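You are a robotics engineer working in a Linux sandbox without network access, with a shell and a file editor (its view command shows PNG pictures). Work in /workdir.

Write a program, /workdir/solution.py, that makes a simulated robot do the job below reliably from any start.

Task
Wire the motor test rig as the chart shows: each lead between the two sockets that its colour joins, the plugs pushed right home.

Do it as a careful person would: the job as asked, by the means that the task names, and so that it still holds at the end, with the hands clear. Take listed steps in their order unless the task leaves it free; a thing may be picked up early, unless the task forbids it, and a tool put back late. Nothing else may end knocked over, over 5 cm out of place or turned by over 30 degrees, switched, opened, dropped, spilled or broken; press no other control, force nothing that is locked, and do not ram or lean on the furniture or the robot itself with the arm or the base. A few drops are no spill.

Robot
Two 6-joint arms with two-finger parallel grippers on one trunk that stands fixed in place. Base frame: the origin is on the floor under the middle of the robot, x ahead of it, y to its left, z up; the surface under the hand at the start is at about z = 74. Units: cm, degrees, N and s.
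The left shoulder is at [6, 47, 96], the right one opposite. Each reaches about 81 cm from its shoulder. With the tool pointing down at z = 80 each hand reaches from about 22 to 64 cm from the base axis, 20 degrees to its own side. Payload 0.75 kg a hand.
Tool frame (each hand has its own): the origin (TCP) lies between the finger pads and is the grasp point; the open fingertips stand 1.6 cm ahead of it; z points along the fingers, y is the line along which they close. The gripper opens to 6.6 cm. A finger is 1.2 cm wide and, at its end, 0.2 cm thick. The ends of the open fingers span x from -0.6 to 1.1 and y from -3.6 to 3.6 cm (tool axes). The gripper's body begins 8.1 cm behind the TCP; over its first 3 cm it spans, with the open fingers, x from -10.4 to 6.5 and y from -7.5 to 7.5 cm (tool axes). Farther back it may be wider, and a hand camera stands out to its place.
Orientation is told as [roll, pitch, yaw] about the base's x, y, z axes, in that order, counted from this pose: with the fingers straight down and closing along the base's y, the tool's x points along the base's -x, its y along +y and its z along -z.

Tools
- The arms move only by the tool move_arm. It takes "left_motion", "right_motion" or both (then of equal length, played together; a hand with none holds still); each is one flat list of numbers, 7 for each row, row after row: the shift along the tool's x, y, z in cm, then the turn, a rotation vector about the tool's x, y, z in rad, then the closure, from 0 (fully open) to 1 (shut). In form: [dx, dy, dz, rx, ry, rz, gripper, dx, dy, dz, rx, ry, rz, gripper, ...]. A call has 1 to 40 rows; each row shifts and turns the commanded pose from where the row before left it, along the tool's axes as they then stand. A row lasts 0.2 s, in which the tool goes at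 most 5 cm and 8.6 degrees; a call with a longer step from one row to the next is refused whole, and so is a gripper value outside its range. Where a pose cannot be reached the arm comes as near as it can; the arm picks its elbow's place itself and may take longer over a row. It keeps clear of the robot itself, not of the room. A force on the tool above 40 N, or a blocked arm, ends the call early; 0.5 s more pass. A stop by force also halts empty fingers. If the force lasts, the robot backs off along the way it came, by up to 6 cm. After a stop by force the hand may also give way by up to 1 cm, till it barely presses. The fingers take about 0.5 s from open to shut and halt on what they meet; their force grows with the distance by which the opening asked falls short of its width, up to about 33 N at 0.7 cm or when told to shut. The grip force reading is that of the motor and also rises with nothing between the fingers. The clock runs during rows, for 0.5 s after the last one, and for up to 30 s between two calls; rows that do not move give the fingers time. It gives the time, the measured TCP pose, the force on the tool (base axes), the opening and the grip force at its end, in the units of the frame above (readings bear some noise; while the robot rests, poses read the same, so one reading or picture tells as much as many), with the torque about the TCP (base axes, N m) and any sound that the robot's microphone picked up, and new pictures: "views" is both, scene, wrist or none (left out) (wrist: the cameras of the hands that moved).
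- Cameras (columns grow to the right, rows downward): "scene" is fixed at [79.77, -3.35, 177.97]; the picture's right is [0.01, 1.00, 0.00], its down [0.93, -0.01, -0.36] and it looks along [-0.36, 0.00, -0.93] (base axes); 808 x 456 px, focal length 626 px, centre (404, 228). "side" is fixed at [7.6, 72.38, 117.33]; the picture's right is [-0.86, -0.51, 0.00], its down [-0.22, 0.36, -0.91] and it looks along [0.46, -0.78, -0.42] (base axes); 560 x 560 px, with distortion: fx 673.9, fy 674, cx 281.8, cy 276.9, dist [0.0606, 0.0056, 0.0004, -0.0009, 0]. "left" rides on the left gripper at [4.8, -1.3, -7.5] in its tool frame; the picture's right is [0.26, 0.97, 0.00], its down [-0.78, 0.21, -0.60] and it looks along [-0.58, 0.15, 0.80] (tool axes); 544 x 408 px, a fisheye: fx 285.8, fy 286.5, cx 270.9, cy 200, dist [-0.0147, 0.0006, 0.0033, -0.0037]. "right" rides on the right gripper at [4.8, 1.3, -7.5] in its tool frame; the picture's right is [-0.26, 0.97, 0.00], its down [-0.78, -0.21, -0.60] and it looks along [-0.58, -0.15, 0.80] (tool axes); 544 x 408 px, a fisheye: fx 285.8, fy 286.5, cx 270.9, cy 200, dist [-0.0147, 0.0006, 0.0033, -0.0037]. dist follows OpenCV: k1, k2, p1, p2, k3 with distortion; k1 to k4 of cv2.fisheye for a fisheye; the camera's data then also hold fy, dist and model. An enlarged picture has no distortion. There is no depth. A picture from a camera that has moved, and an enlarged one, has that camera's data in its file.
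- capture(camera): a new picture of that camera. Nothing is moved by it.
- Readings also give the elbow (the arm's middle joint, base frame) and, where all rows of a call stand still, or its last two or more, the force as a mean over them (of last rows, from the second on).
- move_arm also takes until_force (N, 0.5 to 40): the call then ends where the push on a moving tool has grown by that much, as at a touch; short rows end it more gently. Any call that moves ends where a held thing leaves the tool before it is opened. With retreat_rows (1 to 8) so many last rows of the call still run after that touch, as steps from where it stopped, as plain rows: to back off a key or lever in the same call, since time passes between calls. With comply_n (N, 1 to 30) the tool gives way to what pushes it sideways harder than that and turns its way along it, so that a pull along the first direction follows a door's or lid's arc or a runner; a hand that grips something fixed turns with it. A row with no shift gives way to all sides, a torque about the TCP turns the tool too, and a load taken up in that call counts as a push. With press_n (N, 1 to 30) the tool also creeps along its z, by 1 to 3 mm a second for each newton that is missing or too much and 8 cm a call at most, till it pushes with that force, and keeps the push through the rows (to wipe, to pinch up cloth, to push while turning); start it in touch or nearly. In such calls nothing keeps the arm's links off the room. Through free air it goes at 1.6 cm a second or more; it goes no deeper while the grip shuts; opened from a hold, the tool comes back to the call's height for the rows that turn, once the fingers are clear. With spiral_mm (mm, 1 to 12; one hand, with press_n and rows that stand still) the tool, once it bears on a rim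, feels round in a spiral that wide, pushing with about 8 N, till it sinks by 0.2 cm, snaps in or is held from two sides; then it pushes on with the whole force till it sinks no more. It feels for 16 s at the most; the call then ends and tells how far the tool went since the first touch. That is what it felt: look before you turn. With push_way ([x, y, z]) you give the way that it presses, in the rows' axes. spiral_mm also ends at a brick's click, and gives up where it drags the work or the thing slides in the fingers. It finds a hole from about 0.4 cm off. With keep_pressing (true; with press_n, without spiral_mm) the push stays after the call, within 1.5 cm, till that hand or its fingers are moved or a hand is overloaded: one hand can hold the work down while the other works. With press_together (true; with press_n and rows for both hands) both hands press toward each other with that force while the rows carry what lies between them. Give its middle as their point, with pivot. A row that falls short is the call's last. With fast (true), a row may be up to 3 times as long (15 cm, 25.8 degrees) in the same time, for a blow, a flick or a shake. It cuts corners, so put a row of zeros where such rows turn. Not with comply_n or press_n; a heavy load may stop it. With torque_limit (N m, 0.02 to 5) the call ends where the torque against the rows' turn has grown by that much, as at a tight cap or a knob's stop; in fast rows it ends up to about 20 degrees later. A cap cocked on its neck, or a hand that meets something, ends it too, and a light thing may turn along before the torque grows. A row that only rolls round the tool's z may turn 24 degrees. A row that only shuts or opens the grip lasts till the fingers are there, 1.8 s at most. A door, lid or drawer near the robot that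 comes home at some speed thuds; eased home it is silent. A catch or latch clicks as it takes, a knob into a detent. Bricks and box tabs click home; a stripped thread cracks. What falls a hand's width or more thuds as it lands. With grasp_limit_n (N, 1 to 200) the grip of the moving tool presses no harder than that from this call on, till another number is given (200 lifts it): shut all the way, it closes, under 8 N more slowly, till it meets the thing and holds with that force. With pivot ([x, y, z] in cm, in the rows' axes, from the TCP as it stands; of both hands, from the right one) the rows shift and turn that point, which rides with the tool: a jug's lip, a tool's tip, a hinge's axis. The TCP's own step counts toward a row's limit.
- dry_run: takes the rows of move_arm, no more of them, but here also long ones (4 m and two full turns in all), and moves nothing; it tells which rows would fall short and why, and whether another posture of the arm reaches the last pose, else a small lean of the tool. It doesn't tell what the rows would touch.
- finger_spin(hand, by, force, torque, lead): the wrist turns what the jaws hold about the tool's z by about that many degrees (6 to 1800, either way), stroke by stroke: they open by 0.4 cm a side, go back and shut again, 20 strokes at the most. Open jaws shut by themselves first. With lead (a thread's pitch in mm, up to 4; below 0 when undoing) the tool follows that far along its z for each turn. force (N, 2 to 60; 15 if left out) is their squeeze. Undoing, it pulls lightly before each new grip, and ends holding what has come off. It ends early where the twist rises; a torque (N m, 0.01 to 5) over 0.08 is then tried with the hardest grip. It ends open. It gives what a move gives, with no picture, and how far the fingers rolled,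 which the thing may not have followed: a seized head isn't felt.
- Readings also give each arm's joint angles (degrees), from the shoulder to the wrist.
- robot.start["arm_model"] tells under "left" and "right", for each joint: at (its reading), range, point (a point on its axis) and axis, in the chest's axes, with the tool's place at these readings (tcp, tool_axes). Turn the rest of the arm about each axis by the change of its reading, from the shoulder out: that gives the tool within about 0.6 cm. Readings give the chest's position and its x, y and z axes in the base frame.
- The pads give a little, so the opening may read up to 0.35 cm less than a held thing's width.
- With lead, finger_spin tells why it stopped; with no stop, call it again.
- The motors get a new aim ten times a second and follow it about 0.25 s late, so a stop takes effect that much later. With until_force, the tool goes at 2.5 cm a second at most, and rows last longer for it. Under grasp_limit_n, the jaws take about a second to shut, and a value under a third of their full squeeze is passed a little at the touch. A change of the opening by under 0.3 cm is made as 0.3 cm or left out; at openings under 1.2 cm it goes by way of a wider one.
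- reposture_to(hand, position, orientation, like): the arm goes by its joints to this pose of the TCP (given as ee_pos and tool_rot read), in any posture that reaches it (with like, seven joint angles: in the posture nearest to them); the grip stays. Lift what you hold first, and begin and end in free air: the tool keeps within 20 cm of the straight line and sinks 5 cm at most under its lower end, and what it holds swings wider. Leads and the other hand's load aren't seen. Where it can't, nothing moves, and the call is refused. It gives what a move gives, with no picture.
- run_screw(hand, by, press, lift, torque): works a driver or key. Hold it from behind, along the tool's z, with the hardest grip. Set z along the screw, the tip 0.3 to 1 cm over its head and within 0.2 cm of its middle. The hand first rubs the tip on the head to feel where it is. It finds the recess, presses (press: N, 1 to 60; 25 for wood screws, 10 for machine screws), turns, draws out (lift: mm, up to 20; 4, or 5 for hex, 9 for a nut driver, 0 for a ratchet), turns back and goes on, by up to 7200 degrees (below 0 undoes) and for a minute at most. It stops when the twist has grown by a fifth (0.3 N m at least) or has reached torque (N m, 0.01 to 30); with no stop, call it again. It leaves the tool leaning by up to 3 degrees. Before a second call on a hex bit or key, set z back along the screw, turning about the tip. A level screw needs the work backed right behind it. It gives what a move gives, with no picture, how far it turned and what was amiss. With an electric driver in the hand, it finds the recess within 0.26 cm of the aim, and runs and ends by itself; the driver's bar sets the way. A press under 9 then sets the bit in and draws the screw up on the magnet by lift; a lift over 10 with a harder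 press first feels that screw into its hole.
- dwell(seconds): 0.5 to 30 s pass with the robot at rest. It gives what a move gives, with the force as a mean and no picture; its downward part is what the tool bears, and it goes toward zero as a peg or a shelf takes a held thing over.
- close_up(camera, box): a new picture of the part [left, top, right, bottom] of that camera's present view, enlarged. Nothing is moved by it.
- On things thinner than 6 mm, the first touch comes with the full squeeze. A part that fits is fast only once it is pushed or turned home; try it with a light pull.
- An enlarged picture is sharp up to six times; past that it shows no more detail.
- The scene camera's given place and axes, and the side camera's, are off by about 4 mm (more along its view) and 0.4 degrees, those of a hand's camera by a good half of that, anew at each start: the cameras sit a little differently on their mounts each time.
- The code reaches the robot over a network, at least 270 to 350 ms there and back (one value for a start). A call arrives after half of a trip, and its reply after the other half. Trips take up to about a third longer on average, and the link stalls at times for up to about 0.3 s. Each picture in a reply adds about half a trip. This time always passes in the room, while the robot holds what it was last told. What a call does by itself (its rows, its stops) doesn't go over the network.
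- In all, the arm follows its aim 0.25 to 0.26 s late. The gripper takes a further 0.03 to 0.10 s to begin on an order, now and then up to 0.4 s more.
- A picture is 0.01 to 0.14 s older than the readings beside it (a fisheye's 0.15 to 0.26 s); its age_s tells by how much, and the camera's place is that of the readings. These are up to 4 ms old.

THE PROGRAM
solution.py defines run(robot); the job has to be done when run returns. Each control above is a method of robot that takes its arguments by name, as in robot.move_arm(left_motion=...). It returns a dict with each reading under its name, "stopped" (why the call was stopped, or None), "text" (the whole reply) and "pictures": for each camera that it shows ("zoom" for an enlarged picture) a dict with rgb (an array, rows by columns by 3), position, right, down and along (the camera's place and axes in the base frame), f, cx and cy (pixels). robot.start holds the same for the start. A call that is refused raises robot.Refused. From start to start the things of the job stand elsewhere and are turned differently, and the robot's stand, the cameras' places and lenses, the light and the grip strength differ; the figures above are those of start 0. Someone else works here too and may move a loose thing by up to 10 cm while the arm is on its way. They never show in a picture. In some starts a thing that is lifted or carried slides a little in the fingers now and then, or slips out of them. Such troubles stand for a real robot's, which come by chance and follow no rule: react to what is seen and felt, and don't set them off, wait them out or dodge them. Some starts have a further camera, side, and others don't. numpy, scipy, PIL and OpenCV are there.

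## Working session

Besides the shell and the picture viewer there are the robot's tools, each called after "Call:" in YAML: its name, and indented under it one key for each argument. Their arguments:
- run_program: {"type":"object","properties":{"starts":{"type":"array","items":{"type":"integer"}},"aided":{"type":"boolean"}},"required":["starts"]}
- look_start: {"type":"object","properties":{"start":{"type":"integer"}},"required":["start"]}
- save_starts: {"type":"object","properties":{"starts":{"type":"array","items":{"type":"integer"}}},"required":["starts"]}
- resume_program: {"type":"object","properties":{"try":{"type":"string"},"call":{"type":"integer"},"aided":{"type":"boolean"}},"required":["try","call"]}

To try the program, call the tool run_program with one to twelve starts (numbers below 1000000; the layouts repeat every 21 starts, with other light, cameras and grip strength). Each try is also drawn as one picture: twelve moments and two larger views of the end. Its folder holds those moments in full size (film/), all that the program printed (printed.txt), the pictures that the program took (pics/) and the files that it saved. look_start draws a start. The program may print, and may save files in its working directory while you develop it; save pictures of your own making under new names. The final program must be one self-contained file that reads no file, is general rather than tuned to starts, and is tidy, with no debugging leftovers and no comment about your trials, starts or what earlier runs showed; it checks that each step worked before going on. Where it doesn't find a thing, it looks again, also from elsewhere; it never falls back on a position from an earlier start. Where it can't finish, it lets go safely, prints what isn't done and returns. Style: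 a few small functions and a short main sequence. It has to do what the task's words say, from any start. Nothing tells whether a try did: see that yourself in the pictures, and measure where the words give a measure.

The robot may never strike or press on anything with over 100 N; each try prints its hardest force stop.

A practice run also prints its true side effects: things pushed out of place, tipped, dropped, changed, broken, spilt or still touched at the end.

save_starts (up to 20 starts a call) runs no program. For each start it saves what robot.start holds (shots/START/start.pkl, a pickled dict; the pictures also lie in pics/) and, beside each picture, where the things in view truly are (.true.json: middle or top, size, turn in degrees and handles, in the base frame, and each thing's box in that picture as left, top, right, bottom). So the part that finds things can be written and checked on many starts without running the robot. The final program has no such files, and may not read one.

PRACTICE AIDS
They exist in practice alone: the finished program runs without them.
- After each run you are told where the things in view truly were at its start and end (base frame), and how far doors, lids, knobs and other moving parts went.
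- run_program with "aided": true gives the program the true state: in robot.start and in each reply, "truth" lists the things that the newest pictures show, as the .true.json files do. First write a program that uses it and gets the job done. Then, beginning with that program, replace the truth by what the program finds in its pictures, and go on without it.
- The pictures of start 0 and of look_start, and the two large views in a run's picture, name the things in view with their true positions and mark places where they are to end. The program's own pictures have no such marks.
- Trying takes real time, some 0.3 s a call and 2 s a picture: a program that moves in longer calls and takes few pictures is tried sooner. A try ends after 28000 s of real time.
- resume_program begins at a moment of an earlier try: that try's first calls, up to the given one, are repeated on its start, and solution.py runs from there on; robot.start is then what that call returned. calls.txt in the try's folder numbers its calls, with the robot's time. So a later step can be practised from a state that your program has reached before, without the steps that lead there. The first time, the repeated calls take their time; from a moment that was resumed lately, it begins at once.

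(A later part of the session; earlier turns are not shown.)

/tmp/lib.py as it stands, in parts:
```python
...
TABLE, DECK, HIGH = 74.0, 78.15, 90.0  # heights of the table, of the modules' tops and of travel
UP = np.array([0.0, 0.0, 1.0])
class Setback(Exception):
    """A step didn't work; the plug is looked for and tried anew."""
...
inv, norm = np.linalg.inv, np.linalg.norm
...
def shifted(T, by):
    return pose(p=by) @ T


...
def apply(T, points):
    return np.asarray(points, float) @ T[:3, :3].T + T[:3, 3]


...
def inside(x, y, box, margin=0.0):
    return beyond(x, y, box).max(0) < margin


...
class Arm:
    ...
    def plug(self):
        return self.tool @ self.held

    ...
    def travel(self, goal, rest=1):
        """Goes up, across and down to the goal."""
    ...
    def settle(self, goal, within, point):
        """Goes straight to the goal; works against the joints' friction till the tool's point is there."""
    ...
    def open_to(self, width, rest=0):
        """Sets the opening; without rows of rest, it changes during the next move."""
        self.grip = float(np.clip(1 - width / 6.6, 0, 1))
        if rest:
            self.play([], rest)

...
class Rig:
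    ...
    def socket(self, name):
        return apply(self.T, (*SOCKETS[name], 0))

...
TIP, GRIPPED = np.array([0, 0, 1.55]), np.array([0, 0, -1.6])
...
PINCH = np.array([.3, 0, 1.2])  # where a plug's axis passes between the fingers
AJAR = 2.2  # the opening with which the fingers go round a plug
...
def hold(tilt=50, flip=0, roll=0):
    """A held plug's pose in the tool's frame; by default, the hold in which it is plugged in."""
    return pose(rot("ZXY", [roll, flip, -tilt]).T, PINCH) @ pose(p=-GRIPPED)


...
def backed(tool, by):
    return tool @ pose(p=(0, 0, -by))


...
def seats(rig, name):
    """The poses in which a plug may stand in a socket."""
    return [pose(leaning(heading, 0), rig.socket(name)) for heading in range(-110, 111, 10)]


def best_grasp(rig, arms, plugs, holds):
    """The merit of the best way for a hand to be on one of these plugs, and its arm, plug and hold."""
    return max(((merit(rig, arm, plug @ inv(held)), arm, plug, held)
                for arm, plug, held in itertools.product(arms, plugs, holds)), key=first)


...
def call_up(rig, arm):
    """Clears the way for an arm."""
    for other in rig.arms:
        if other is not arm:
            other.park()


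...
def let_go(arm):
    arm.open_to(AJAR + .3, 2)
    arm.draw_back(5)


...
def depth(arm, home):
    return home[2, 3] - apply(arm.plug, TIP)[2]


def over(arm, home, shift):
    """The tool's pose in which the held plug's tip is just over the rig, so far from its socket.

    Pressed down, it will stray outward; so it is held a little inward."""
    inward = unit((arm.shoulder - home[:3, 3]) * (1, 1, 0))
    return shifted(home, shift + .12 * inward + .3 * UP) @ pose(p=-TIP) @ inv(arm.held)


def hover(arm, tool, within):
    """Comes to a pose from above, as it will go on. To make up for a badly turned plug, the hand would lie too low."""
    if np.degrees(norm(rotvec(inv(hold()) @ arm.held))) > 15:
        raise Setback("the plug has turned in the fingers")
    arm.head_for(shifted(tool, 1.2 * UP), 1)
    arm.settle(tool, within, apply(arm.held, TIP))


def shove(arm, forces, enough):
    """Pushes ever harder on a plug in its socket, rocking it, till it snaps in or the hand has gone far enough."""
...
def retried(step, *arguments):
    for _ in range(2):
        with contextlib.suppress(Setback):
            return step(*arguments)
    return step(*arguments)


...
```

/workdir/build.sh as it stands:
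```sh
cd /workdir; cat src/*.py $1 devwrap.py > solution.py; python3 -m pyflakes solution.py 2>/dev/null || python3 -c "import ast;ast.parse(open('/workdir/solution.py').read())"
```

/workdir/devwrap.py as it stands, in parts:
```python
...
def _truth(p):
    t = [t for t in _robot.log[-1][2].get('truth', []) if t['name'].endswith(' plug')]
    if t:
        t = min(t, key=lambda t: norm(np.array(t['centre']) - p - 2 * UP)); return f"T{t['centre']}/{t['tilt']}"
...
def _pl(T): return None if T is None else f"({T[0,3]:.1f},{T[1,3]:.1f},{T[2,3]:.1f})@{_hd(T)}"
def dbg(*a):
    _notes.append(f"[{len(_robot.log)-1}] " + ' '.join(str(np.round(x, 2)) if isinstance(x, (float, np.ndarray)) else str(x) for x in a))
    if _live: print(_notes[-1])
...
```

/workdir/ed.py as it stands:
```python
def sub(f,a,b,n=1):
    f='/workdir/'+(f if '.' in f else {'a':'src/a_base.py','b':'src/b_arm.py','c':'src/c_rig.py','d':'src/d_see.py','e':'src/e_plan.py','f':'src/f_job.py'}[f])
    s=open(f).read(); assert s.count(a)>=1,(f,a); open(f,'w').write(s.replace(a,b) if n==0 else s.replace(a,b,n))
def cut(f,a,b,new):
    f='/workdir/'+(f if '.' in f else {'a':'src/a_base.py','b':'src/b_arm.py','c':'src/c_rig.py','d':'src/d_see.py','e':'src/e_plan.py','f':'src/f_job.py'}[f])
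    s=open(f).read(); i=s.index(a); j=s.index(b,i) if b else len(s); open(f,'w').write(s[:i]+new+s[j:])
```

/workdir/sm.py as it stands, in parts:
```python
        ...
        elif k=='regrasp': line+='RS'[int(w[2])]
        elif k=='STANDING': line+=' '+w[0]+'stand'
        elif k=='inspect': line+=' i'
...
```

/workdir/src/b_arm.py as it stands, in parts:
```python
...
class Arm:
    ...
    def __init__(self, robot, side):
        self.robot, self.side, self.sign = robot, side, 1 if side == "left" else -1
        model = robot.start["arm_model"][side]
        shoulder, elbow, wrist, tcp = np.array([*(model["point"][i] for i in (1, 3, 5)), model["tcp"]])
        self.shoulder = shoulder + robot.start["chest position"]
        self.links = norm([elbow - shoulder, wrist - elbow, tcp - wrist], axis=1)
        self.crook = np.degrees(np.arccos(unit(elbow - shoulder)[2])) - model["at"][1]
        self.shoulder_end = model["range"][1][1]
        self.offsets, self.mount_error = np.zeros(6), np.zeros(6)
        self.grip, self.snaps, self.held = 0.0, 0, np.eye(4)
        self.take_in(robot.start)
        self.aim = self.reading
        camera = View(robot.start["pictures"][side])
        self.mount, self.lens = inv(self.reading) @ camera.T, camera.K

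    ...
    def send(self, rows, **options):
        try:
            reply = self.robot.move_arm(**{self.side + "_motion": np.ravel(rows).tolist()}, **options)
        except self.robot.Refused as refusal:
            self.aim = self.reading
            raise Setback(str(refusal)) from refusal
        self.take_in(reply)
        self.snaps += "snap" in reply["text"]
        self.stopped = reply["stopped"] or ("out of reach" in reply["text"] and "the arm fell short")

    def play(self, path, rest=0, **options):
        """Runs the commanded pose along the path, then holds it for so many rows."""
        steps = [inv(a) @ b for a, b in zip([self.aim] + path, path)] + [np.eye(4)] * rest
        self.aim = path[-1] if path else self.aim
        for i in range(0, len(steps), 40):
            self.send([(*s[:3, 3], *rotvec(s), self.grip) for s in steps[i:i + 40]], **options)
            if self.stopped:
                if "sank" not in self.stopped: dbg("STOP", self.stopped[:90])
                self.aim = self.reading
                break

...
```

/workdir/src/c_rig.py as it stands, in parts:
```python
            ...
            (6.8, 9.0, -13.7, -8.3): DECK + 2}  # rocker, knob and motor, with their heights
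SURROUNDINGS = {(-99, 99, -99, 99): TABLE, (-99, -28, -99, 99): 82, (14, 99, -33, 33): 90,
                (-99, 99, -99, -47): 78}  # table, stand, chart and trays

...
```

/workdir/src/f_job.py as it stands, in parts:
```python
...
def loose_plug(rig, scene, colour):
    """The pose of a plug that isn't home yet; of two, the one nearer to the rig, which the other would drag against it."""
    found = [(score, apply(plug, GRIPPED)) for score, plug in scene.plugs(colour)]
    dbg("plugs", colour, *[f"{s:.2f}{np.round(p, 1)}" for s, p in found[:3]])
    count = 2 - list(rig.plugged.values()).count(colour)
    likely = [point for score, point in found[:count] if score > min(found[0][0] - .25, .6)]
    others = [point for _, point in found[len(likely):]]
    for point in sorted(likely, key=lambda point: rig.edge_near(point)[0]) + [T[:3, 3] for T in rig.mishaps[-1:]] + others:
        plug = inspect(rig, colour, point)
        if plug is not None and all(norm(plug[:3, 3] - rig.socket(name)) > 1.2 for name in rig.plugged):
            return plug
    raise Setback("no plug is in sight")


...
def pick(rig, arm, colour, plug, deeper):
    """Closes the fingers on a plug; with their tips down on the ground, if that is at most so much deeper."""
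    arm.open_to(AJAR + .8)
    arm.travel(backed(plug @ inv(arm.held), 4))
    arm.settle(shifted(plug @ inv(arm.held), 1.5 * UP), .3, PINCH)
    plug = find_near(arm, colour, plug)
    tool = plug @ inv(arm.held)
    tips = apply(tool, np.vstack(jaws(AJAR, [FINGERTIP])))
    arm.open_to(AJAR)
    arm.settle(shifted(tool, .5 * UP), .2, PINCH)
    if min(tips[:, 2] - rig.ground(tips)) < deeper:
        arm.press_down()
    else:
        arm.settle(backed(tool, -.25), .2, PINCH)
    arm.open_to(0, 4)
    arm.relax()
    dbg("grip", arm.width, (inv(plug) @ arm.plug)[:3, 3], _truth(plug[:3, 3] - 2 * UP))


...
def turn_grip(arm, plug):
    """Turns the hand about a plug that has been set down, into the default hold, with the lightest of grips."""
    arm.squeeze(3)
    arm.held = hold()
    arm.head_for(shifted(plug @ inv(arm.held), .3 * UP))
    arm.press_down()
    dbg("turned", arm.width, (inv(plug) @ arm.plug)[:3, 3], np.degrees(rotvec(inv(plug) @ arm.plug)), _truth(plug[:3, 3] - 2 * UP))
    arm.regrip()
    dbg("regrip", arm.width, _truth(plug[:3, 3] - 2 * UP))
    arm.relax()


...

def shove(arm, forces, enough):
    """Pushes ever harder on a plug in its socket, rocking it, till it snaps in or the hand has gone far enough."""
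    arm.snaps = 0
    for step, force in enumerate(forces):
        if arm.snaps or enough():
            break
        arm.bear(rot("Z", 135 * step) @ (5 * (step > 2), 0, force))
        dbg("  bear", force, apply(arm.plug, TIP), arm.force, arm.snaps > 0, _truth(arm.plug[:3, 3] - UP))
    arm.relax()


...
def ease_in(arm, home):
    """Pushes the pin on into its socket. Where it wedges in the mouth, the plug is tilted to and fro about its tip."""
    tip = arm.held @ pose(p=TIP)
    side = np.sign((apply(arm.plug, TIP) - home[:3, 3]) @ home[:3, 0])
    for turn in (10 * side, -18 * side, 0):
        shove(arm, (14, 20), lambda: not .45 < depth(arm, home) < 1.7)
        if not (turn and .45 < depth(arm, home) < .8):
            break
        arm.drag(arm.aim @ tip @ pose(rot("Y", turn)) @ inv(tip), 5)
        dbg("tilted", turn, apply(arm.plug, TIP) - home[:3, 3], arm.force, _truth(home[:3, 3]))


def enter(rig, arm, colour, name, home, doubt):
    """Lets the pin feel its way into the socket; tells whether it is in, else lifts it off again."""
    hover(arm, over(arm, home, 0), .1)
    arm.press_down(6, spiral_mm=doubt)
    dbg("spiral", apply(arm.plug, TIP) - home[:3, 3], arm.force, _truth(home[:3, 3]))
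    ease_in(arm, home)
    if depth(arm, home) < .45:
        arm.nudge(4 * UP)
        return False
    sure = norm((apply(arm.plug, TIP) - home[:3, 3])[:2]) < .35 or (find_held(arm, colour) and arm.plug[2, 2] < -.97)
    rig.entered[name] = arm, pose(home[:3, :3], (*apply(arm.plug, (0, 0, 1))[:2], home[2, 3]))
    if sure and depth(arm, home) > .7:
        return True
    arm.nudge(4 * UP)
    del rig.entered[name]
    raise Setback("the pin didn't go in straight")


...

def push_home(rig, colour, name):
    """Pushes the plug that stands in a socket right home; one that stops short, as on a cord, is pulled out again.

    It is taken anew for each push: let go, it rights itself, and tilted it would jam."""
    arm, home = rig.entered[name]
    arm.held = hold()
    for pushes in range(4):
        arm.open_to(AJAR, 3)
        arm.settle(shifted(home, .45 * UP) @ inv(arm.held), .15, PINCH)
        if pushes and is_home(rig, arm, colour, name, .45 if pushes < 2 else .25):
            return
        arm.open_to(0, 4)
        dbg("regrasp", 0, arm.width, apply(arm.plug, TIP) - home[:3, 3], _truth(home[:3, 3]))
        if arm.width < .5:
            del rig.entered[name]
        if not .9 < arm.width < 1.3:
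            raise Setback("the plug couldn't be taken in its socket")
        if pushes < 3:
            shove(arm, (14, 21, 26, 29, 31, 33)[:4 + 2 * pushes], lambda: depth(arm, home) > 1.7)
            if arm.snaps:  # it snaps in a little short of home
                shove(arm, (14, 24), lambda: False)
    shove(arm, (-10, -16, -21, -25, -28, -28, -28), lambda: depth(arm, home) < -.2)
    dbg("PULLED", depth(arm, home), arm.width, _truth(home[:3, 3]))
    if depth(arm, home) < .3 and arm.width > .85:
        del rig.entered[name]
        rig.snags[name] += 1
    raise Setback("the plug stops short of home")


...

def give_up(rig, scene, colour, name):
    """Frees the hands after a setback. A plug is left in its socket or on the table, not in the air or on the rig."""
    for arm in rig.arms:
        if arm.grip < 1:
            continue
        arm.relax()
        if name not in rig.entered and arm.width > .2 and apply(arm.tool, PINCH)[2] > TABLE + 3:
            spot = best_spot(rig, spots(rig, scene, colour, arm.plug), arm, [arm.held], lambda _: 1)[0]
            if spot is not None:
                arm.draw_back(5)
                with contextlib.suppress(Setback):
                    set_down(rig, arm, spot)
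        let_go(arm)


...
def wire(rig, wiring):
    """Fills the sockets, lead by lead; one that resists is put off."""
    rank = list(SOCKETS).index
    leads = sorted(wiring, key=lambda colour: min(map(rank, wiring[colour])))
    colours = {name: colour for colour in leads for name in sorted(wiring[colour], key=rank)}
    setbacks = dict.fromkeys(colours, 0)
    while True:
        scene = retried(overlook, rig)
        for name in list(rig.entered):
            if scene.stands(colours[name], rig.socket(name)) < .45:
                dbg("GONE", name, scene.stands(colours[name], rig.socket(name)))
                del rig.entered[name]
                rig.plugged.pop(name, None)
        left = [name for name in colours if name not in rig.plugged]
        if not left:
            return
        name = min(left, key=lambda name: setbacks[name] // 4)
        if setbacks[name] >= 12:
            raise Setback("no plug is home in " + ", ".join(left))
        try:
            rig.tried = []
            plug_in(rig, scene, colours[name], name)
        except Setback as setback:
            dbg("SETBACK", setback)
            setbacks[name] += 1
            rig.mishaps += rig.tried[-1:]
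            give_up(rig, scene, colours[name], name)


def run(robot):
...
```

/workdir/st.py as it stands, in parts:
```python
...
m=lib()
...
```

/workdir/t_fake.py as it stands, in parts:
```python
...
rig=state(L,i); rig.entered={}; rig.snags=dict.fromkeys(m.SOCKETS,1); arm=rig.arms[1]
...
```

```bash
cd /workdir && cat > e12.py <<'EOF'
from ed import *
# chart
sub('c','''SURROUNDINGS = {(-99, 99, -99, 99): TABLE, (-99, -28, -99, 99): 82, (14, 99, -33, 33): 90,
                (-99, 99, -99, -47): 78}  # table, stand, chart and trays''','''CHART = (14, 99, -33, 33)
SURROUNDINGS = {(-99, 99, -99, 99): TABLE, (-99, -28, -99, 99): 82, (-99, 99, -99, -47): 78,
                CHART: 90}  # the table, the robot's stand, the trays and the chart''')
sub('f','''        if plug is not None and all(norm(plug[:3, 3] - rig.socket(name)) > 1.2 for name in rig.plugged):
            return plug
''','''        if plug is None or inside(*(inv(rig.T) @ plug)[:2, 3], CHART, -3):
            continue
        if all(norm(plug[:3, 3] - rig.socket(name)) > 1.2 for name in rig.plugged):
            return plug
''')
# snaps
sub('b','self.grip, self.snaps, self.held = 0.0, 0, np.eye(4)','self.grip, self.held, self.snapped, self.tugged = 0.0, np.eye(4), False, False')
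sub('b','self.snaps += "snap" in reply["text"]','self.snapped |= "snap" in reply["text"]')
sub('b','''        if self.stopped:
            raise Setback(self.stopped)''','''        if self.stopped:
            self.tugged |= "force" in self.stopped or "blocked" in self.stopped
            raise Setback(self.stopped)''')
sub('f','''def shove(arm, forces, enough):
    """Pushes ever harder on a plug in its socket, rocking it, till it snaps in or the hand has gone far enough."""
    arm.snaps = 0
    for step, force in enumerate(forces):
        if arm.snaps or enough():''','''def shove(arm, forces, enough=lambda: False):
    """Pushes ever harder on a plug in its socket, rocking it, till that is enough."""
    for step, force in enumerate(forces):
        if enough():''')
sub('f','arm.snaps > 0','arm.snapped')
sub('f','lambda: not .45 < depth(arm, home) < 1.7)','lambda: arm.snapped or not .45 < depth(arm, home) < 1.7)')
sub('f','''    hover(arm, over(arm, home, 0), .1)
''','''    hover(arm, over(arm, home, 0), .1)
    arm.snapped = False
''')
sub('f','''lambda: depth(arm, home) > 1.7)
            if arm.snaps:  # it snaps in a little short of home
                shove(arm, (14, 24), lambda: False)
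''','''lambda: arm.snapped or depth(arm, home) > 1.7)
            if arm.snapped:  # it snaps in a little short of home
                shove(arm, (14, 23))
            arm.snapped = False
''')
# reach round a standing plug
sub('f','''def push_home(rig, colour, name):''','''def approach(rig, arm, home):
    """Brings the open fingers up to a plug that stands in its socket."""
    call_up(rig, arm)
    tool = shifted(home, UP) @ inv(hold())
    arm.open_to(AJAR + .8)
    arm.travel(backed(tool, 4))
    arm.settle(backed(tool, 2), .3, PINCH)


def reach_round(arm, home):
    arm.held = hold()
    arm.open_to(AJAR, 3)
    arm.settle(shifted(home, .45 * UP) @ inv(arm.held), .15, PINCH)


def push_home(rig, colour, name):''')
sub('f','''    arm.held = hold()
    for pushes in range(4):
        arm.open_to(AJAR, 3)
        arm.settle(shifted(home, .45 * UP) @ inv(arm.held), .15, PINCH)
''','''    for pushes in range(4):
        reach_round(arm, home)
''')
sub('f','''        arm.open_to(AJAR + .8)
        arm.travel(backed(shifted(home, UP) @ inv(hold()), 4))
        arm.settle(backed(shifted(home, UP) @ inv(hold()), 2), .3, PINCH)
''','''        approach(rig, arm, home)
''')
sub('f','''def give_up(''','''def push_again(rig, name):
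    """Pushes once more on a plug that was home, if a hand has room for that."""
    colour = rig.plugged.pop(name)
    room, arm, seat, _ = best_grasp(rig, rig.arms, seats(rig, name), [hold()])
    rig.plugged[name] = colour
    dbg("AGAIN", name, arm.side, room, _pl(seat), _truth(rig.socket(name)))
    if room > 0:
        with contextlib.suppress(Setback):
            approach(rig, arm, seat)
            reach_round(arm, seat)
            arm.open_to(0, 4)
            dbg("regrasp", 1, arm.width, apply(arm.plug, TIP) - seat[:3, 3], _truth(seat[:3, 3]))
            shove(arm, (14, 20, 24), lambda: arm.width < .9)
        let_go(arm)


def mend(rig):
    """If a hand has been caught on a cord, it may have drawn plugs out a little."""
    if any(arm.tugged for arm in rig.arms):
        for name in list(rig.plugged):
            push_again(rig, name)
        for arm in rig.arms:
            arm.tugged = False


def give_up(''')
sub('f','''            give_up(rig, scene, colours[name], name)
''','''            give_up(rig, scene, colours[name], name)
            mend(rig)
''')
EOF
python3 e12.py && grep -n "snaps" src/*.py; cat > x_again.py <<'EOF'

_wire = wire
def wire(rig, wiring):
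    _wire(rig, wiring)
    dbg("ALLIN")
    rig.arms[0].tugged = True
    mend(rig)
    retried(overlook, rig)
EOF
sh build.sh x_again.py; cat t_fake.py | head -40; python3 t_fake.py | tail -2
```

```text
src/f_job.py:375:            if arm.snapped:  # it snaps in a little short of home
from st import *
m.dbg=lambda *a:print(*[np.round(x,2) if isinstance(x,(float,np.ndarray)) else x for x in a]); m._truth=lambda p:''
L=load('runs/029_start9'); i=480
rig=state(L,i); rig.entered={}; rig.snags=dict.fromkeys(m.SOCKETS,1); arm=rig.arms[1]
class R:
    Refused=KeyError
    def move_arm(s,**k):
        T=s.T
        for r in np.reshape(k['right_motion'],(-1,7)): T=T@m.twist(np.r_[r[3:6],r[:3]])
        if 'press_n' in k: T=m.shifted(T,(-1.3 if 'spiral_mm' in k else -.3)*m.UP); 
        s.T=T
        return dict(right_tool_rot=m.Rotation.from_matrix(T[:3,:3]@m.DOWN).as_euler('xyz',True),right_ee_pos=T[:3,3],right_gripper_width=1.04,right_wrist_force=[0,0,2],text='',stopped=None)
    def close_up(s,**k): return fill(L[next(s.it)][2])
arm.robot=R(); arm.robot.T=arm.aim=arm.reading; arm.robot.it=iter([480,480,485,500,513,525,536,536,536])
try:
    m.insert(rig,arm,'green','METER COM'); m.push_home(rig,'green','METER COM')
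except m.Setback as e: print('SETBACK',e)
print(rig.entered.keys(),rig.snags['METER COM'])
rig.entered['METER COM']=arm,m.pose(m.leaning(10,0),(54.35,-12.06,78.13)); arm.robot.it=iter([500,513,525,536,536])
try: m.push_home(rig,'green','METER COM')
except m.Setback as e: print('SETBACK',e)
print(rig.entered.keys(),rig.snags['METER COM'])Traceback (most recent call last):
  File "/workdir/t_fake.py", line 16, in <module>
    m.insert(rig,arm,'green','METER COM'); m.push_home(rig,'green','METER COM')
    ~~~~~~~~^^^^^^^^^^^^^^^^^^^^^^^^^^^^^
  File "/tmp/lib.py", line 1260, in insert
    arm.nudge(5 * UP)
    ~~~~~~~~~^^^^^^^^
  File "/tmp/lib.py", line 280, in nudge
    self.go(self.line(shifted(self.aim, by), step))
    ~~~~~~~^^^^^^^^^^^^^^^^^^^^^^^^^^^^^^^^^^^^^^^^
  File "/tmp/lib.py", line 234, in go
    self.play(path, rest)
    ~~~~~~~~~^^^^^^^^^^^^
  File "/tmp/lib.py", line 226, in play
    self.send([(*s[:3, 3], *rotvec(s), self.grip) for s in steps[i:i + 40]], **options)
    ~~~~~~~~~^^^^^^^^^^^^^^^^^^^^^^^^^^^^^^^^^^^^^^^^^^^^^^^^^^^^^^^^^^^^^^^^^^^^^^^^^^
  File "/tmp/lib.py", line 218, in send
    self.snapped |= "snap" in reply["text"]
    ^^^^^^^^^^^^
AttributeError: 'Arm' object has no attribute 'snapped'. Did you mean: 'stopped'?
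```

```bash
cd /workdir && python3 - <<'EOF'
from ed import *
sub('f','''            give_up(rig, scene, colours[name], name)
            mend(rig)
''','''            give_up(rig, scene, colours[name], name)
''')
sub('f','''    while True:
        scene = retried(overlook, rig)
''','''    while True:
        mend(rig)
        scene = retried(overlook, rig)
''')
sub('t_fake.py','arm=rig.arms[1]\n','arm=rig.arms[1]; arm.snapped=arm.tugged=False\n')
open('t_fake.py','a').write('''
arm.tugged=True; rig.arms=[arm]; rig.plugged={'MOTOR -':'black'}; m._pl=lambda T:''; m.mend(rig); print('mended',arm.tugged)
''')
sub('sm.py',"        elif k=='STANDING'","        elif k=='AGAIN': line+=' A'\n        elif k=='STANDING'")
EOF
sh build.sh x_again.py; python3 t_fake.py | tail -12; rm -rf old/src_038; cp -r src old/src_038; tail -8 sm.py
```

```text
  bear -10 [ 55.07 -11.46  78.86] [0 0 2] False 
PULLED -0.73 1.04 
SETBACK the plug stops short of home
dict_keys([]) 2
AGAIN MOTOR - right 1.53  
settle 2 [ 0.08 -0.06 -0.21] [ 0.01 -0.08 -0.02]
settle 3 [ 0.02 -0.02 -0.17] [ 0.   -0.22 -0.05]
regrasp 1 1.04 [-0.04  0.02 -0.93] 
  bear 14 [ 53.81 -27.8   75.87] [0 0 2] False 
  bear 20 [ 52.74 -28.24  73.93] [0 0 2] False 
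  bear 24 [ 51.42 -28.78  71.7 ] [0 0 2] False 
mended False
        elif k=='AGAIN': line+=' A'
        elif k=='STANDING': line+=' '+w[0]+'stand'
        elif k=='inspect': line+=' i'
        elif k=='SETBACK':
            t=l.split('SETBACK ')[1].strip(); line+=f"<{w[0]} "+next((v for a,v in short.items() if t.startswith(a)),re.sub(r'stopped in row \d+ \(\w+ hand\): ','',t)[:22])+'>'
        elif k in('DONE','GAVE'): print('  ',w[0],'ok ' if k=='DONE' else 'NO ',' '.join(w[2:4] if k=='DONE' else w[3:5]).ljust(11),line); line=''
        elif k=='Traceback' or 'Error' in l: print(l[:150].strip())
    if line: print('  ...',line)
```

```bash
cd /workdir && python3 - <<'EOF'
from ed import *
sub('f','lambda: arm.width < .9)','lambda: arm.width < .9 or depth(arm, seat) > 1.9)')
EOF
sh build.sh x_again.py; python3 t_fake.py | tail -2; rm -rf old/src_038; cp -r src old/src_038
```

```text
  bear 14 [ 53.81 -27.8   75.87] [0 0 2] False 
mended False
```

Call:
run_program:
  starts: [94,101,102,103,104,105,108,109,114,118]
  aided: true

```text
start 94: the program ran to its end; ended at 1815 s after 1000 calls; force stops 0; side effects: none; picture: runs/038_start94/film.png
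truly, at the start (base frame, cm): red lead middle [50.1, 39.5, 74.2]; red plug middle [41.4, 46.6, 74.6], turned -119.0 degrees; red plug middle [39.4, 42.9, 74.6], turned -119.0 degrees; yellow lead middle [45.0, 26.2, 74.2]; yellow plug middle [36.8, 23.3, 74.6], turned -94.0 degrees; yellow plug middle [36.5, 19.1, 74.6], turned -94.0 degrees; green lead middle [60.4, 26.4, 74.2]; green plug middle [50.4, 28.6, 74.6], turned -87.0 degrees; green plug middle [50.6, 24.4, 74.6], turned -87.0 degrees; blue lead middle [58.7, -22.1, 74.2]; blue plug middle [48.9, -16.7, 74.6], turned -108.0 degrees; blue plug middle [47.6, -20.7, 74.6], turned -108.0 degrees; black lead middle [63.6, -35.3, 74.2]; black plug middle [54.3, -29.1, 74.6], turned -113.0 degrees; black plug middle [52.6, -32.9, 74.6], turned -113.0 degrees
truly, at the end (base frame, cm): red lead middle [51.7, 10.6, 82.1]; red plug middle [44.6, 15.0, 79.3], turned 127.0 degrees; red plug middle [54.0, 16.8, 79.3], turned -169.0 degrees; yellow lead middle [50.7, 6.2, 80.0]; yellow plug middle [44.6, 10.6, 79.3], turned -177.0 degrees; yellow plug middle [54.0, 0.0, 79.3], turned -133.0 degrees; green lead middle [53.7, 6.3, 81.0]; green plug middle [44.6, 2.4, 79.3], turned -101.0 degrees; green plug middle [54.0, 7.6, 79.3], turned -94.0 degrees; blue lead middle [50.6, -7.5, 80.7]; blue plug middle [54.0, -4.2, 79.3], turned -81.0 degrees; blue plug middle [44.6, -1.6, 79.3], turned 11.0 degrees; black lead middle [50.9, 0.2, 81.7]; black plug middle [54.0, -7.8, 79.3], turned -78.0 degrees; black plug middle [54.0, 12.8, 79.3], turned 73.0 degrees
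All five leads are plugged in as the chart shows.

start 101: the program ran to its end; ended at 1769 s after 992 calls; force stops 0; side effects: none; picture: runs/038_start101/film.png
truly, at the start (base frame, cm): red lead middle [46.6, 26.4, 74.2]; red plug middle [35.5, 24.4, 74.6], turned -69.0 degrees; red plug middle [37.0, 20.5, 74.6], turned -69.0 degrees; yellow lead middle [61.5, 29.6, 74.3]; yellow plug middle [50.4, 28.2, 74.6], turned -72.0 degrees; yellow plug middle [51.7, 24.2, 74.6], turned -72.0 degrees; green lead middle [56.8, 19.6, 74.2]; green plug middle [45.6, 19.8, 74.6], turned -80.0 degrees; green plug middle [46.3, 15.7, 74.6], turned -80.0 degrees; blue lead middle [44.1, -22.9, 74.2]; blue plug middle [33.8, -18.0, 74.6], turned -98.0 degrees; blue plug middle [33.2, -22.2, 74.6], turned -98.0 degrees; black lead middle [54.4, -31.9, 74.2]; black plug middle [43.2, -31.9, 74.6], turned -79.0 degrees; black plug middle [44.0, -36.0, 74.6], turned -79.0 degrees
truly, at the end (base frame, cm): red lead middle [50.6, 8.5, 79.8]; red plug middle [44.6, 5.0, 79.3], turned 92.0 degrees; red plug middle [54.0, 6.8, 79.3], turned -127.0 degrees; yellow lead middle [46.6, -2.9, 80.2]; yellow plug middle [54.0, -10.0, 79.3], turned 25.0 degrees; yellow plug middle [44.6, 0.6, 79.3], turned -97.0 degrees; green lead middle [52.2, -4.5, 82.7]; green plug middle [44.6, -7.6, 79.3], turned 108.0 degrees; green plug middle [54.0, -2.4, 79.3], turned -114.0 degrees; blue lead middle [51.9, -17.0, 79.9]; blue plug middle [54.0, -14.2, 79.3], turned -90.0 degrees; blue plug middle [44.6, -11.6, 79.3], turned -56.0 degrees; black lead middle [57.5, -7.1, 84.7]; black plug middle [54.0, -17.8, 79.3], turned -30.0 degrees; black plug middle [54.0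, 2.8, 79.3], turned 67.0 degrees
All five leads are plugged in as the chart shows.

start 102: the program ran to its end; ended at 3105 s after 1611 calls; force stops 0; side effects: none; picture: runs/038_start102/film.png
truly, at the start (base frame, cm): red lead middle [44.6, 25.4, 74.2]; red plug middle [35.8, 31.2, 74.6], turned -125.0 degrees; red plug middle [33.4, 27.7, 74.6], turned -125.0 degrees; yellow lead middle [57.9, 14.6, 74.2]; yellow plug middle [49.0, 21.5, 74.6], turned -117.0 degrees; yellow plug middle [47.1, 17.7, 74.6], turned -117.0 degrees; green lead middle [43.8, 8.3, 74.2]; green plug middle [32.8, 10.6, 74.6], turned -91.0 degrees; green plug middle [32.7, 6.4, 74.6], turned -91.0 degrees; blue lead middle [41.0, -25.5, 74.2]; blue plug middle [32.8, -17.5, 74.6], turned -103.0 degrees; blue plug middle [31.9, -21.6, 74.6], turned -103.0 degrees; black lead middle [51.6, -38.4, 74.2]; black plug middle [42.8, -31.4, 74.6], turned -118.0 degrees; black plug middle [40.9, -35.1, 74.6], turned -118.0 degrees
truly, at the end (base frame, cm): red lead middle [51.8, 3.5, 80.1]; red plug middle [44.6, 0.0, 79.3], turned 135.0 degrees; red plug middle [54.0, 1.8, 79.3], turned -169.0 degrees; yellow lead middle [51.0, -2.4, 80.4]; yellow plug middle [51.8, -13.0, 76.6], turned 16.0 degrees; yellow plug middle [44.6, -4.4, 79.3], turned -108.0 degrees; green lead middle [48.0, -11.8, 82.5]; green plug middle [54.0, -7.4, 79.3], turned -78.0 degrees; green plug middle [44.6, -12.6, 79.3], turned -129.0 degrees; blue lead middle [48.6, -22.7, 79.9]; blue plug middle [54.0, -19.2, 79.3], turned -77.0 degrees; blue plug middle [44.6, -16.6, 79.3], turned -66.0 degrees; black lead middle [54.6, -14.1, 81.3]; black plug middle [54.0, -22.8, 79.3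], turned -32.0 degrees; black plug middle [54.0, -2.2, 79.3], turned 69.0 degrees
The wiring isn't finished: no plug is home in METER A

start 103: the program ran to its end; ended at 1974 s after 1068 calls; force stops 0; side effects: none; picture: runs/038_start103/film.png
truly, at the start (base frame, cm): red lead middle [50.9, 30.5, 74.2]; red plug middle [41.8, 35.8, 74.6], turned -122.0 degrees; red plug middle [39.5, 32.2, 74.6], turned -122.0 degrees; yellow lead middle [66.4, 24.6, 74.2]; yellow plug middle [56.8, 26.9, 74.6], turned -91.0 degrees; yellow plug middle [56.7, 22.7, 74.6], turned -91.0 degrees; green lead middle [47.1, 12.2, 74.2]; green plug middle [37.9, 16.3, 74.6], turned -123.0 degrees; green plug middle [35.6, 12.8, 74.6], turned -123.0 degrees; blue lead middle [41.5, -23.9, 74.2]; blue plug middle [33.1, -16.4, 74.6], turned -123.0 degrees; blue plug middle [30.9, -20.0, 74.6], turned -120.0 degrees; black lead middle [43.6, -31.7, 74.2]; black plug middle [33.1, -28.2, 74.6], turned -100.0 degrees; black plug middle [32.3, -32.3, 74.6], turned -93.0 degrees
truly, at the end (base frame, cm): red lead middle [52.6, 6.9, 80.6]; red plug middle [44.6, 5.0, 79.3], turned 125.0 degrees; red plug middle [54.0, 6.8, 79.2], turned -169.0 degrees; yellow lead middle [49.2, -7.1, 80.4]; yellow plug middle [54.0, -10.0, 79.3], turned -69.0 degrees; yellow plug middle [44.6, 0.6, 79.3], turned -83.0 degrees; green lead middle [48.9, -6.2, 81.1]; green plug middle [54.0, -2.4, 79.3], turned -70.0 degrees; green plug middle [44.6, -7.6, 79.3], turned -105.0 degrees; blue lead middle [51.2, -17.3, 80.0]; blue plug middle [54.0, -14.2, 79.3], turned -35.0 degrees; blue plug middle [44.6, -11.6, 79.3], turned -57.0 degrees; black lead middle [57.6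, -6.9, 83.6]; black plug middle [54.0, -17.8, 79.3], turned -30.0 degrees; black plug middle [54.0, 2.8, 79.3], turned 68.0 degrees
All five leads are plugged in as the chart shows.

start 104: the program ran to its end; ended at 2148 s after 1101 calls; force stops 0; side effects: none; picture: runs/038_start104/film.png
truly, at the start (base frame, cm): red lead middle [68.6, 37.5, 74.2]; red plug middle [57.4, 38.4, 74.6], turned -84.0 degrees; red plug middle [57.9, 34.3, 74.6], turned -84.0 degrees; yellow lead middle [47.7, 25.4, 74.2]; yellow plug middle [36.9, 22.5, 74.6], turned -64.0 degrees; yellow plug middle [38.7, 18.7, 74.6], turned -64.0 degrees; green lead middle [44.3, 11.0, 74.6]; green plug middle [37.0, 8.6, 74.6], turned -106.0 degrees; green plug middle [35.8, 4.6, 74.6], turned -106.0 degrees; blue lead middle [61.9, -27.3, 74.3]; blue plug middle [57.4, -25.6, 74.6], turned -52.0 degrees; blue plug middle [59.8, -28.9, 74.6], turned -54.0 degrees; black lead middle [48.6, -27.2, 74.2]; black plug middle [37.4, -27.7, 74.6], turned -77.0 degrees; black plug middle [38.3, -31.8, 74.6], turned -77.0 degrees
truly, at the end (base frame, cm): red lead middle [52.1, 7.4, 80.7]; red plug middle [44.6, 5.0, 79.2], turned 91.0 degrees; red plug middle [54.0, 6.8, 79.2], turned -169.0 degrees; yellow lead middle [46.8, -2.8, 80.5]; yellow plug middle [54.0, -10.0, 79.3], turned 26.0 degrees; yellow plug middle [44.6, 0.6, 79.3], turned -98.0 degrees; green lead middle [46.6, -9.9, 83.1]; green plug middle [54.0, -2.4, 79.3], turned -66.0 degrees; green plug middle [44.6, -7.6, 79.2], turned -12.0 degrees; blue lead middle [48.9, -15.3, 80.7]; blue plug middle [54.0, -14.2, 79.3], turned -78.0 degrees; blue plug middle [44.6, -11.6, 79.3], turned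 -103.0 degrees; black lead middle [57.6, -7.0, 84.0]; black plug middle [54.0, -17.8, 79.3], turned -20.0 degrees; black plug middle [54.0, 2.8, 79.3], turned 76.0 degrees
All five leads are plugged in as the chart shows.

start 105: the program ran to its end; ended at 1715 s after 932 calls; force stops 0; side effects: none; picture: runs/038_start105/film.png
truly, at the start (base frame, cm): red lead middle [46.6, 34.0, 74.2]; red plug middle [35.5, 32.4, 74.6], turned -71.0 degrees; red plug middle [36.9, 28.4, 74.6], turned -71.0 degrees; yellow lead middle [51.6, 23.9, 74.2]; yellow plug middle [40.3, 23.7, 74.6], turned -78.0 degrees; yellow plug middle [41.2, 19.5, 74.6], turned -78.0 degrees; green lead middle [50.5, 15.7, 74.2]; green plug middle [40.0, 11.9, 74.6], turned -59.0 degrees; green plug middle [42.2, 8.3, 74.6], turned -59.0 degrees; blue lead middle [43.0, -27.3, 74.2]; blue plug middle [31.6, -27.7, 74.6], turned -55.0 degrees; blue plug middle [33.9, -31.1, 74.6], turned -55.0 degrees; black lead middle [68.2, -35.3, 74.2]; black plug middle [57.9, -39.7, 74.6], turned -56.0 degrees; black plug middle [60.2, -43.2, 74.6], turned -56.0 degrees; wiring chart middle [77.0, 0.8, 87.3], turned -94.0 degrees
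truly, at the end (base frame, cm): red lead middle [50.9, 1.2, 81.5]; red plug middle [44.6, 0.0, 79.3], turned 93.0 degrees; red plug middle [54.0, 1.8, 79.3], turned -157.0 degrees; yellow lead middle [52.9, -7.2, 81.1]; yellow plug middle [54.0, -15.0, 79.3], turned -89.0 degrees; yellow plug middle [44.6, -4.4, 79.3], turned -168.0 degrees; green lead middle [50.4, -4.8, 82.7]; green plug middle [44.6, -12.6, 79.2], turned -178.0 degrees; green plug middle [54.0, -7.4, 79.3], turned -49.0 degrees; blue lead middle [49.7, -17.5, 81.4]; blue plug middle [44.6, -16.6, 79.3], turned -149.0 degrees; blue plug middle [54.0, -19.2, 79.3], turned -30.0 degrees; black lead middle [53.8, -13.9, 80.6]; black plug middle [54.0, -22.8, 79.3], turned -37.0 degrees; black plug middle [54.0, -2.2, 79.3], turned 168.0 degrees
All five leads are plugged in as the chart shows.

start 108: the program ran to its end; ended at 2768 s after 1490 calls; force stops 0; side effects: none; picture: runs/038_start108/film.png
truly, at the start (base frame, cm): red lead middle [61.9, 30.9, 74.2]; red plug middle [52.1, 35.9, 74.6], turned -111.0 degrees; red plug middle [50.5, 32.0, 74.6], turned -104.0 degrees; yellow lead middle [45.7, 22.4, 74.2]; yellow plug middle [35.1, 17.9, 74.6], turned -56.0 degrees; yellow plug middle [37.7, 14.7, 74.6], turned -56.0 degrees; green lead middle [54.1, 24.1, 74.3]; green plug middle [43.2, 22.2, 74.6], turned -67.0 degrees; green plug middle [44.5, 18.0, 74.6], turned -68.0 degrees; blue lead middle [61.4, -27.0, 74.2]; blue plug middle [52.5, -24.9, 74.6], turned -77.0 degrees; blue plug middle [53.4, -29.0, 74.6], turned -77.0 degrees; black lead middle [56.5, -46.5, 74.2]; black plug middle [48.6, -38.6, 74.6], turned -124.0 degrees; black plug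 middle [46.2, -42.1, 74.6], turned -124.0 degrees
truly, at the end (base frame, cm): red lead middle [51.2, 5.6, 81.9]; red plug middle [44.6, 5.0, 79.3], turned 91.0 degrees; red plug middle [54.0, 6.8, 79.3], turned -166.0 degrees; yellow lead middle [48.4, -1.7, 82.5]; yellow plug middle [54.0, -10.0, 79.3], turned -152.0 degrees; yellow plug middle [44.6, 0.6, 79.3], turned -102.0 degrees; green lead middle [47.9, -2.8, 82.8]; green plug middle [54.0, -2.4, 79.3], turned 31.0 degrees; green plug middle [44.6, -7.6, 79.3], turned 61.0 degrees; blue lead middle [50.1, -16.7, 81.5]; blue plug middle [54.0, -14.2, 79.3], turned -64.0 degrees; blue plug middle [44.6, -11.6, 79.3], turned -97.0 degrees; black lead middle [52.7, -22.5, 82.9]; black plug middle [54.0, -17.8, 79.3], turned -32.0 degrees; black plug middle [59.2, -21.9, 74.8], turned 56.0 degrees
The wiring isn't finished: no plug is home in SUPPLY -

start 109: the program ran to its end; ended at 1876 s after 1023 calls; force stops 0; side effects: none; picture: runs/038_start109/film.png
truly, at the start (base frame, cm): red lead middle [45.7, 15.6, 74.2]; red plug middle [34.7, 17.0, 74.6], turned -90.0 degrees; red plug middle [34.7, 12.8, 74.6], turned -90.0 degrees; yellow lead middle [65.4, 22.9, 74.2]; yellow plug middle [54.5, 20.4, 74.6], turned -66.0 degrees; yellow plug middle [56.1, 16.5, 74.6], turned -66.0 degrees; green lead middle [58.1, 10.8, 74.2]; green plug middle [47.1, 12.8, 74.6], turned -90.0 degrees; green plug middle [47.1, 8.7, 74.6], turned -90.0 degrees; blue lead middle [43.1, -27.4, 74.2]; blue plug middle [34.3, -20.1, 74.6], turned -105.0 degrees; blue plug middle [33.2, -24.1, 74.6], turned -105.0 degrees; black lead middle [70.4, -43.2, 74.2]; black plug middle [59.4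, -41.3, 74.6], turned -89.0 degrees; black plug middle [59.5, -45.5, 74.6], turned -89.0 degrees
truly, at the end (base frame, cm): red lead middle [51.2, 0.5, 82.2]; red plug middle [44.6, 0.0, 79.3], turned 46.0 degrees; red plug middle [54.0, 1.8, 79.3], turned -166.0 degrees; yellow lead middle [45.9, -12.0, 79.6]; yellow plug middle [54.0, -15.0, 79.3], turned 123.0 degrees; yellow plug middle [44.6, -4.4, 79.3], turned -110.0 degrees; green lead middle [51.3, -5.1, 81.9]; green plug middle [44.6, -12.6, 79.3], turned -127.0 degrees; green plug middle [54.0, -7.4, 79.3], turned -92.0 degrees; blue lead middle [51.2, -22.6, 79.7]; blue plug middle [54.0, -19.2, 79.3], turned -35.0 degrees; blue plug middle [44.6, -16.6, 79.3], turned -65.0 degrees; black lead middle [57.5, -11.8, 82.1]; black plug middle [54.0, -22.8, 79.3], turned -46.0 degrees; black plug middle [54.0, -2.2, 79.3], turned 77.0 degrees
All five leads are plugged in as the chart shows.

start 114: the program ran to its end; ended at 1773 s after 992 calls; force stops 0; side effects: none; picture: runs/038_start114/film.png
truly, at the start (base frame, cm): red lead middle [60.7, 28.1, 74.2]; red plug middle [49.7, 30.4, 74.6], turned -91.0 degrees; red plug middle [49.6, 26.3, 74.6], turned -91.0 degrees; yellow lead middle [53.9, 15.6, 74.2]; yellow plug middle [42.7, 16.5, 74.6], turned -84.0 degrees; yellow plug middle [43.2, 12.3, 74.6], turned -84.0 degrees; green lead middle [58.8, 7.9, 74.2]; green plug middle [47.6, 8.4, 74.6], turned -82.0 degrees; green plug middle [48.2, 4.2, 74.6], turned -82.0 degrees; blue lead middle [62.4, -36.4, 74.3]; blue plug middle [53.9, -32.9, 74.6], turned -90.0 degrees; blue plug middle [53.9, -37.1, 74.6], turned -90.0 degrees; black lead middle [53.3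, -48.7, 74.2]; black plug middle [42.3, -46.7, 74.6], turned -90.0 degrees; black plug middle [42.3, -50.9, 74.6], turned -90.0 degrees
truly, at the end (base frame, cm): red lead middle [52.7, -0.6, 80.7]; red plug middle [44.6, -5.0, 79.3], turned -159.0 degrees; red plug middle [54.0, -3.2, 79.3], turned -113.0 degrees; yellow lead middle [53.3, -13.4, 81.4]; yellow plug middle [54.0, -20.0, 79.3], turned -154.0 degrees; yellow plug middle [44.6, -9.4, 79.3], turned -123.0 degrees; green lead middle [51.2, -11.1, 82.1]; green plug middle [44.6, -17.6, 79.2], turned 71.0 degrees; green plug middle [54.0, -12.4, 79.3], turned -126.0 degrees; blue lead middle [52.6, -24.5, 81.8]; blue plug middle [54.0, -24.2, 79.3], turned -31.0 degrees; blue plug middle [44.6, -21.6, 79.2], turned 21.0 degrees; black lead middle [53.2, -18.1, 80.6]; black plug middle [54.0, -27.8, 79.3], turned -33.0 degrees; black plug middle [54.0, -7.2, 79.3], turned 87.0 degrees
All five leads are plugged in as the chart shows.

start 118: the program ran to its end; ended at 2958 s after 1575 calls; force stops 1, the hardest at 40 N; side effects: none; picture: runs/038_start118/film.png
truly, at the start (base frame, cm): red lead middle [58.1, 39.8, 74.2]; red plug middle [48.2, 34.6, 74.6], turned -52.0 degrees; red plug middle [50.8, 31.3, 74.6], turned -52.0 degrees; yellow lead middle [42.6, 19.8, 74.2]; yellow plug middle [32.0, 16.1, 74.6], turned -60.0 degrees; yellow plug middle [34.1, 12.5, 74.6], turned -60.0 degrees; green lead middle [54.0, 24.4, 74.3]; green plug middle [43.5, 20.4, 74.6], turned -59.0 degrees; green plug middle [45.7, 16.8, 74.6], turned -59.0 degrees; blue lead middle [39.7, -19.7, 74.2]; blue plug middle [30.5, -16.1, 74.6], turned -51.0 degrees; blue plug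 middle [33.2, -19.4, 74.6], turned -51.0 degrees; black lead middle [55.1, -42.4, 74.2]; black plug middle [47.2, -34.5, 74.6], turned -124.0 degrees; black plug middle [44.8, -38.0, 74.6], turned -124.0 degrees
truly, at the end (base frame, cm): red lead middle [50.1, 6.7, 82.6]; red plug middle [44.6, 5.0, 79.3], turned 93.0 degrees; red plug middle [54.0, 6.8, 79.3], turned 9.0 degrees; yellow lead middle [51.4, -1.5, 80.6]; yellow plug middle [54.0, -10.0, 79.3], turned -84.0 degrees; yellow plug middle [44.6, 0.6, 79.3], turned -98.0 degrees; green lead middle [51.1, -3.4, 81.5]; green plug middle [54.0, -2.4, 79.3], turned 67.0 degrees; green plug middle [44.6, -7.6, 79.2], turned -75.0 degrees; blue lead middle [50.9, -15.9, 80.5]; blue plug middle [44.6, -11.6, 79.3], turned -100.0 degrees; blue plug middle [54.0, -14.2, 79.3], turned -83.0 degrees; black lead middle [57.4, -7.3, 80.9]; black plug middle [54.0, -17.8, 79.3], turned -24.0 degrees; black plug middle [54.0, 2.8, 79.3], turned 54.0 degrees
The wiring isn't finished: no plug is home in SUPPLY -
```

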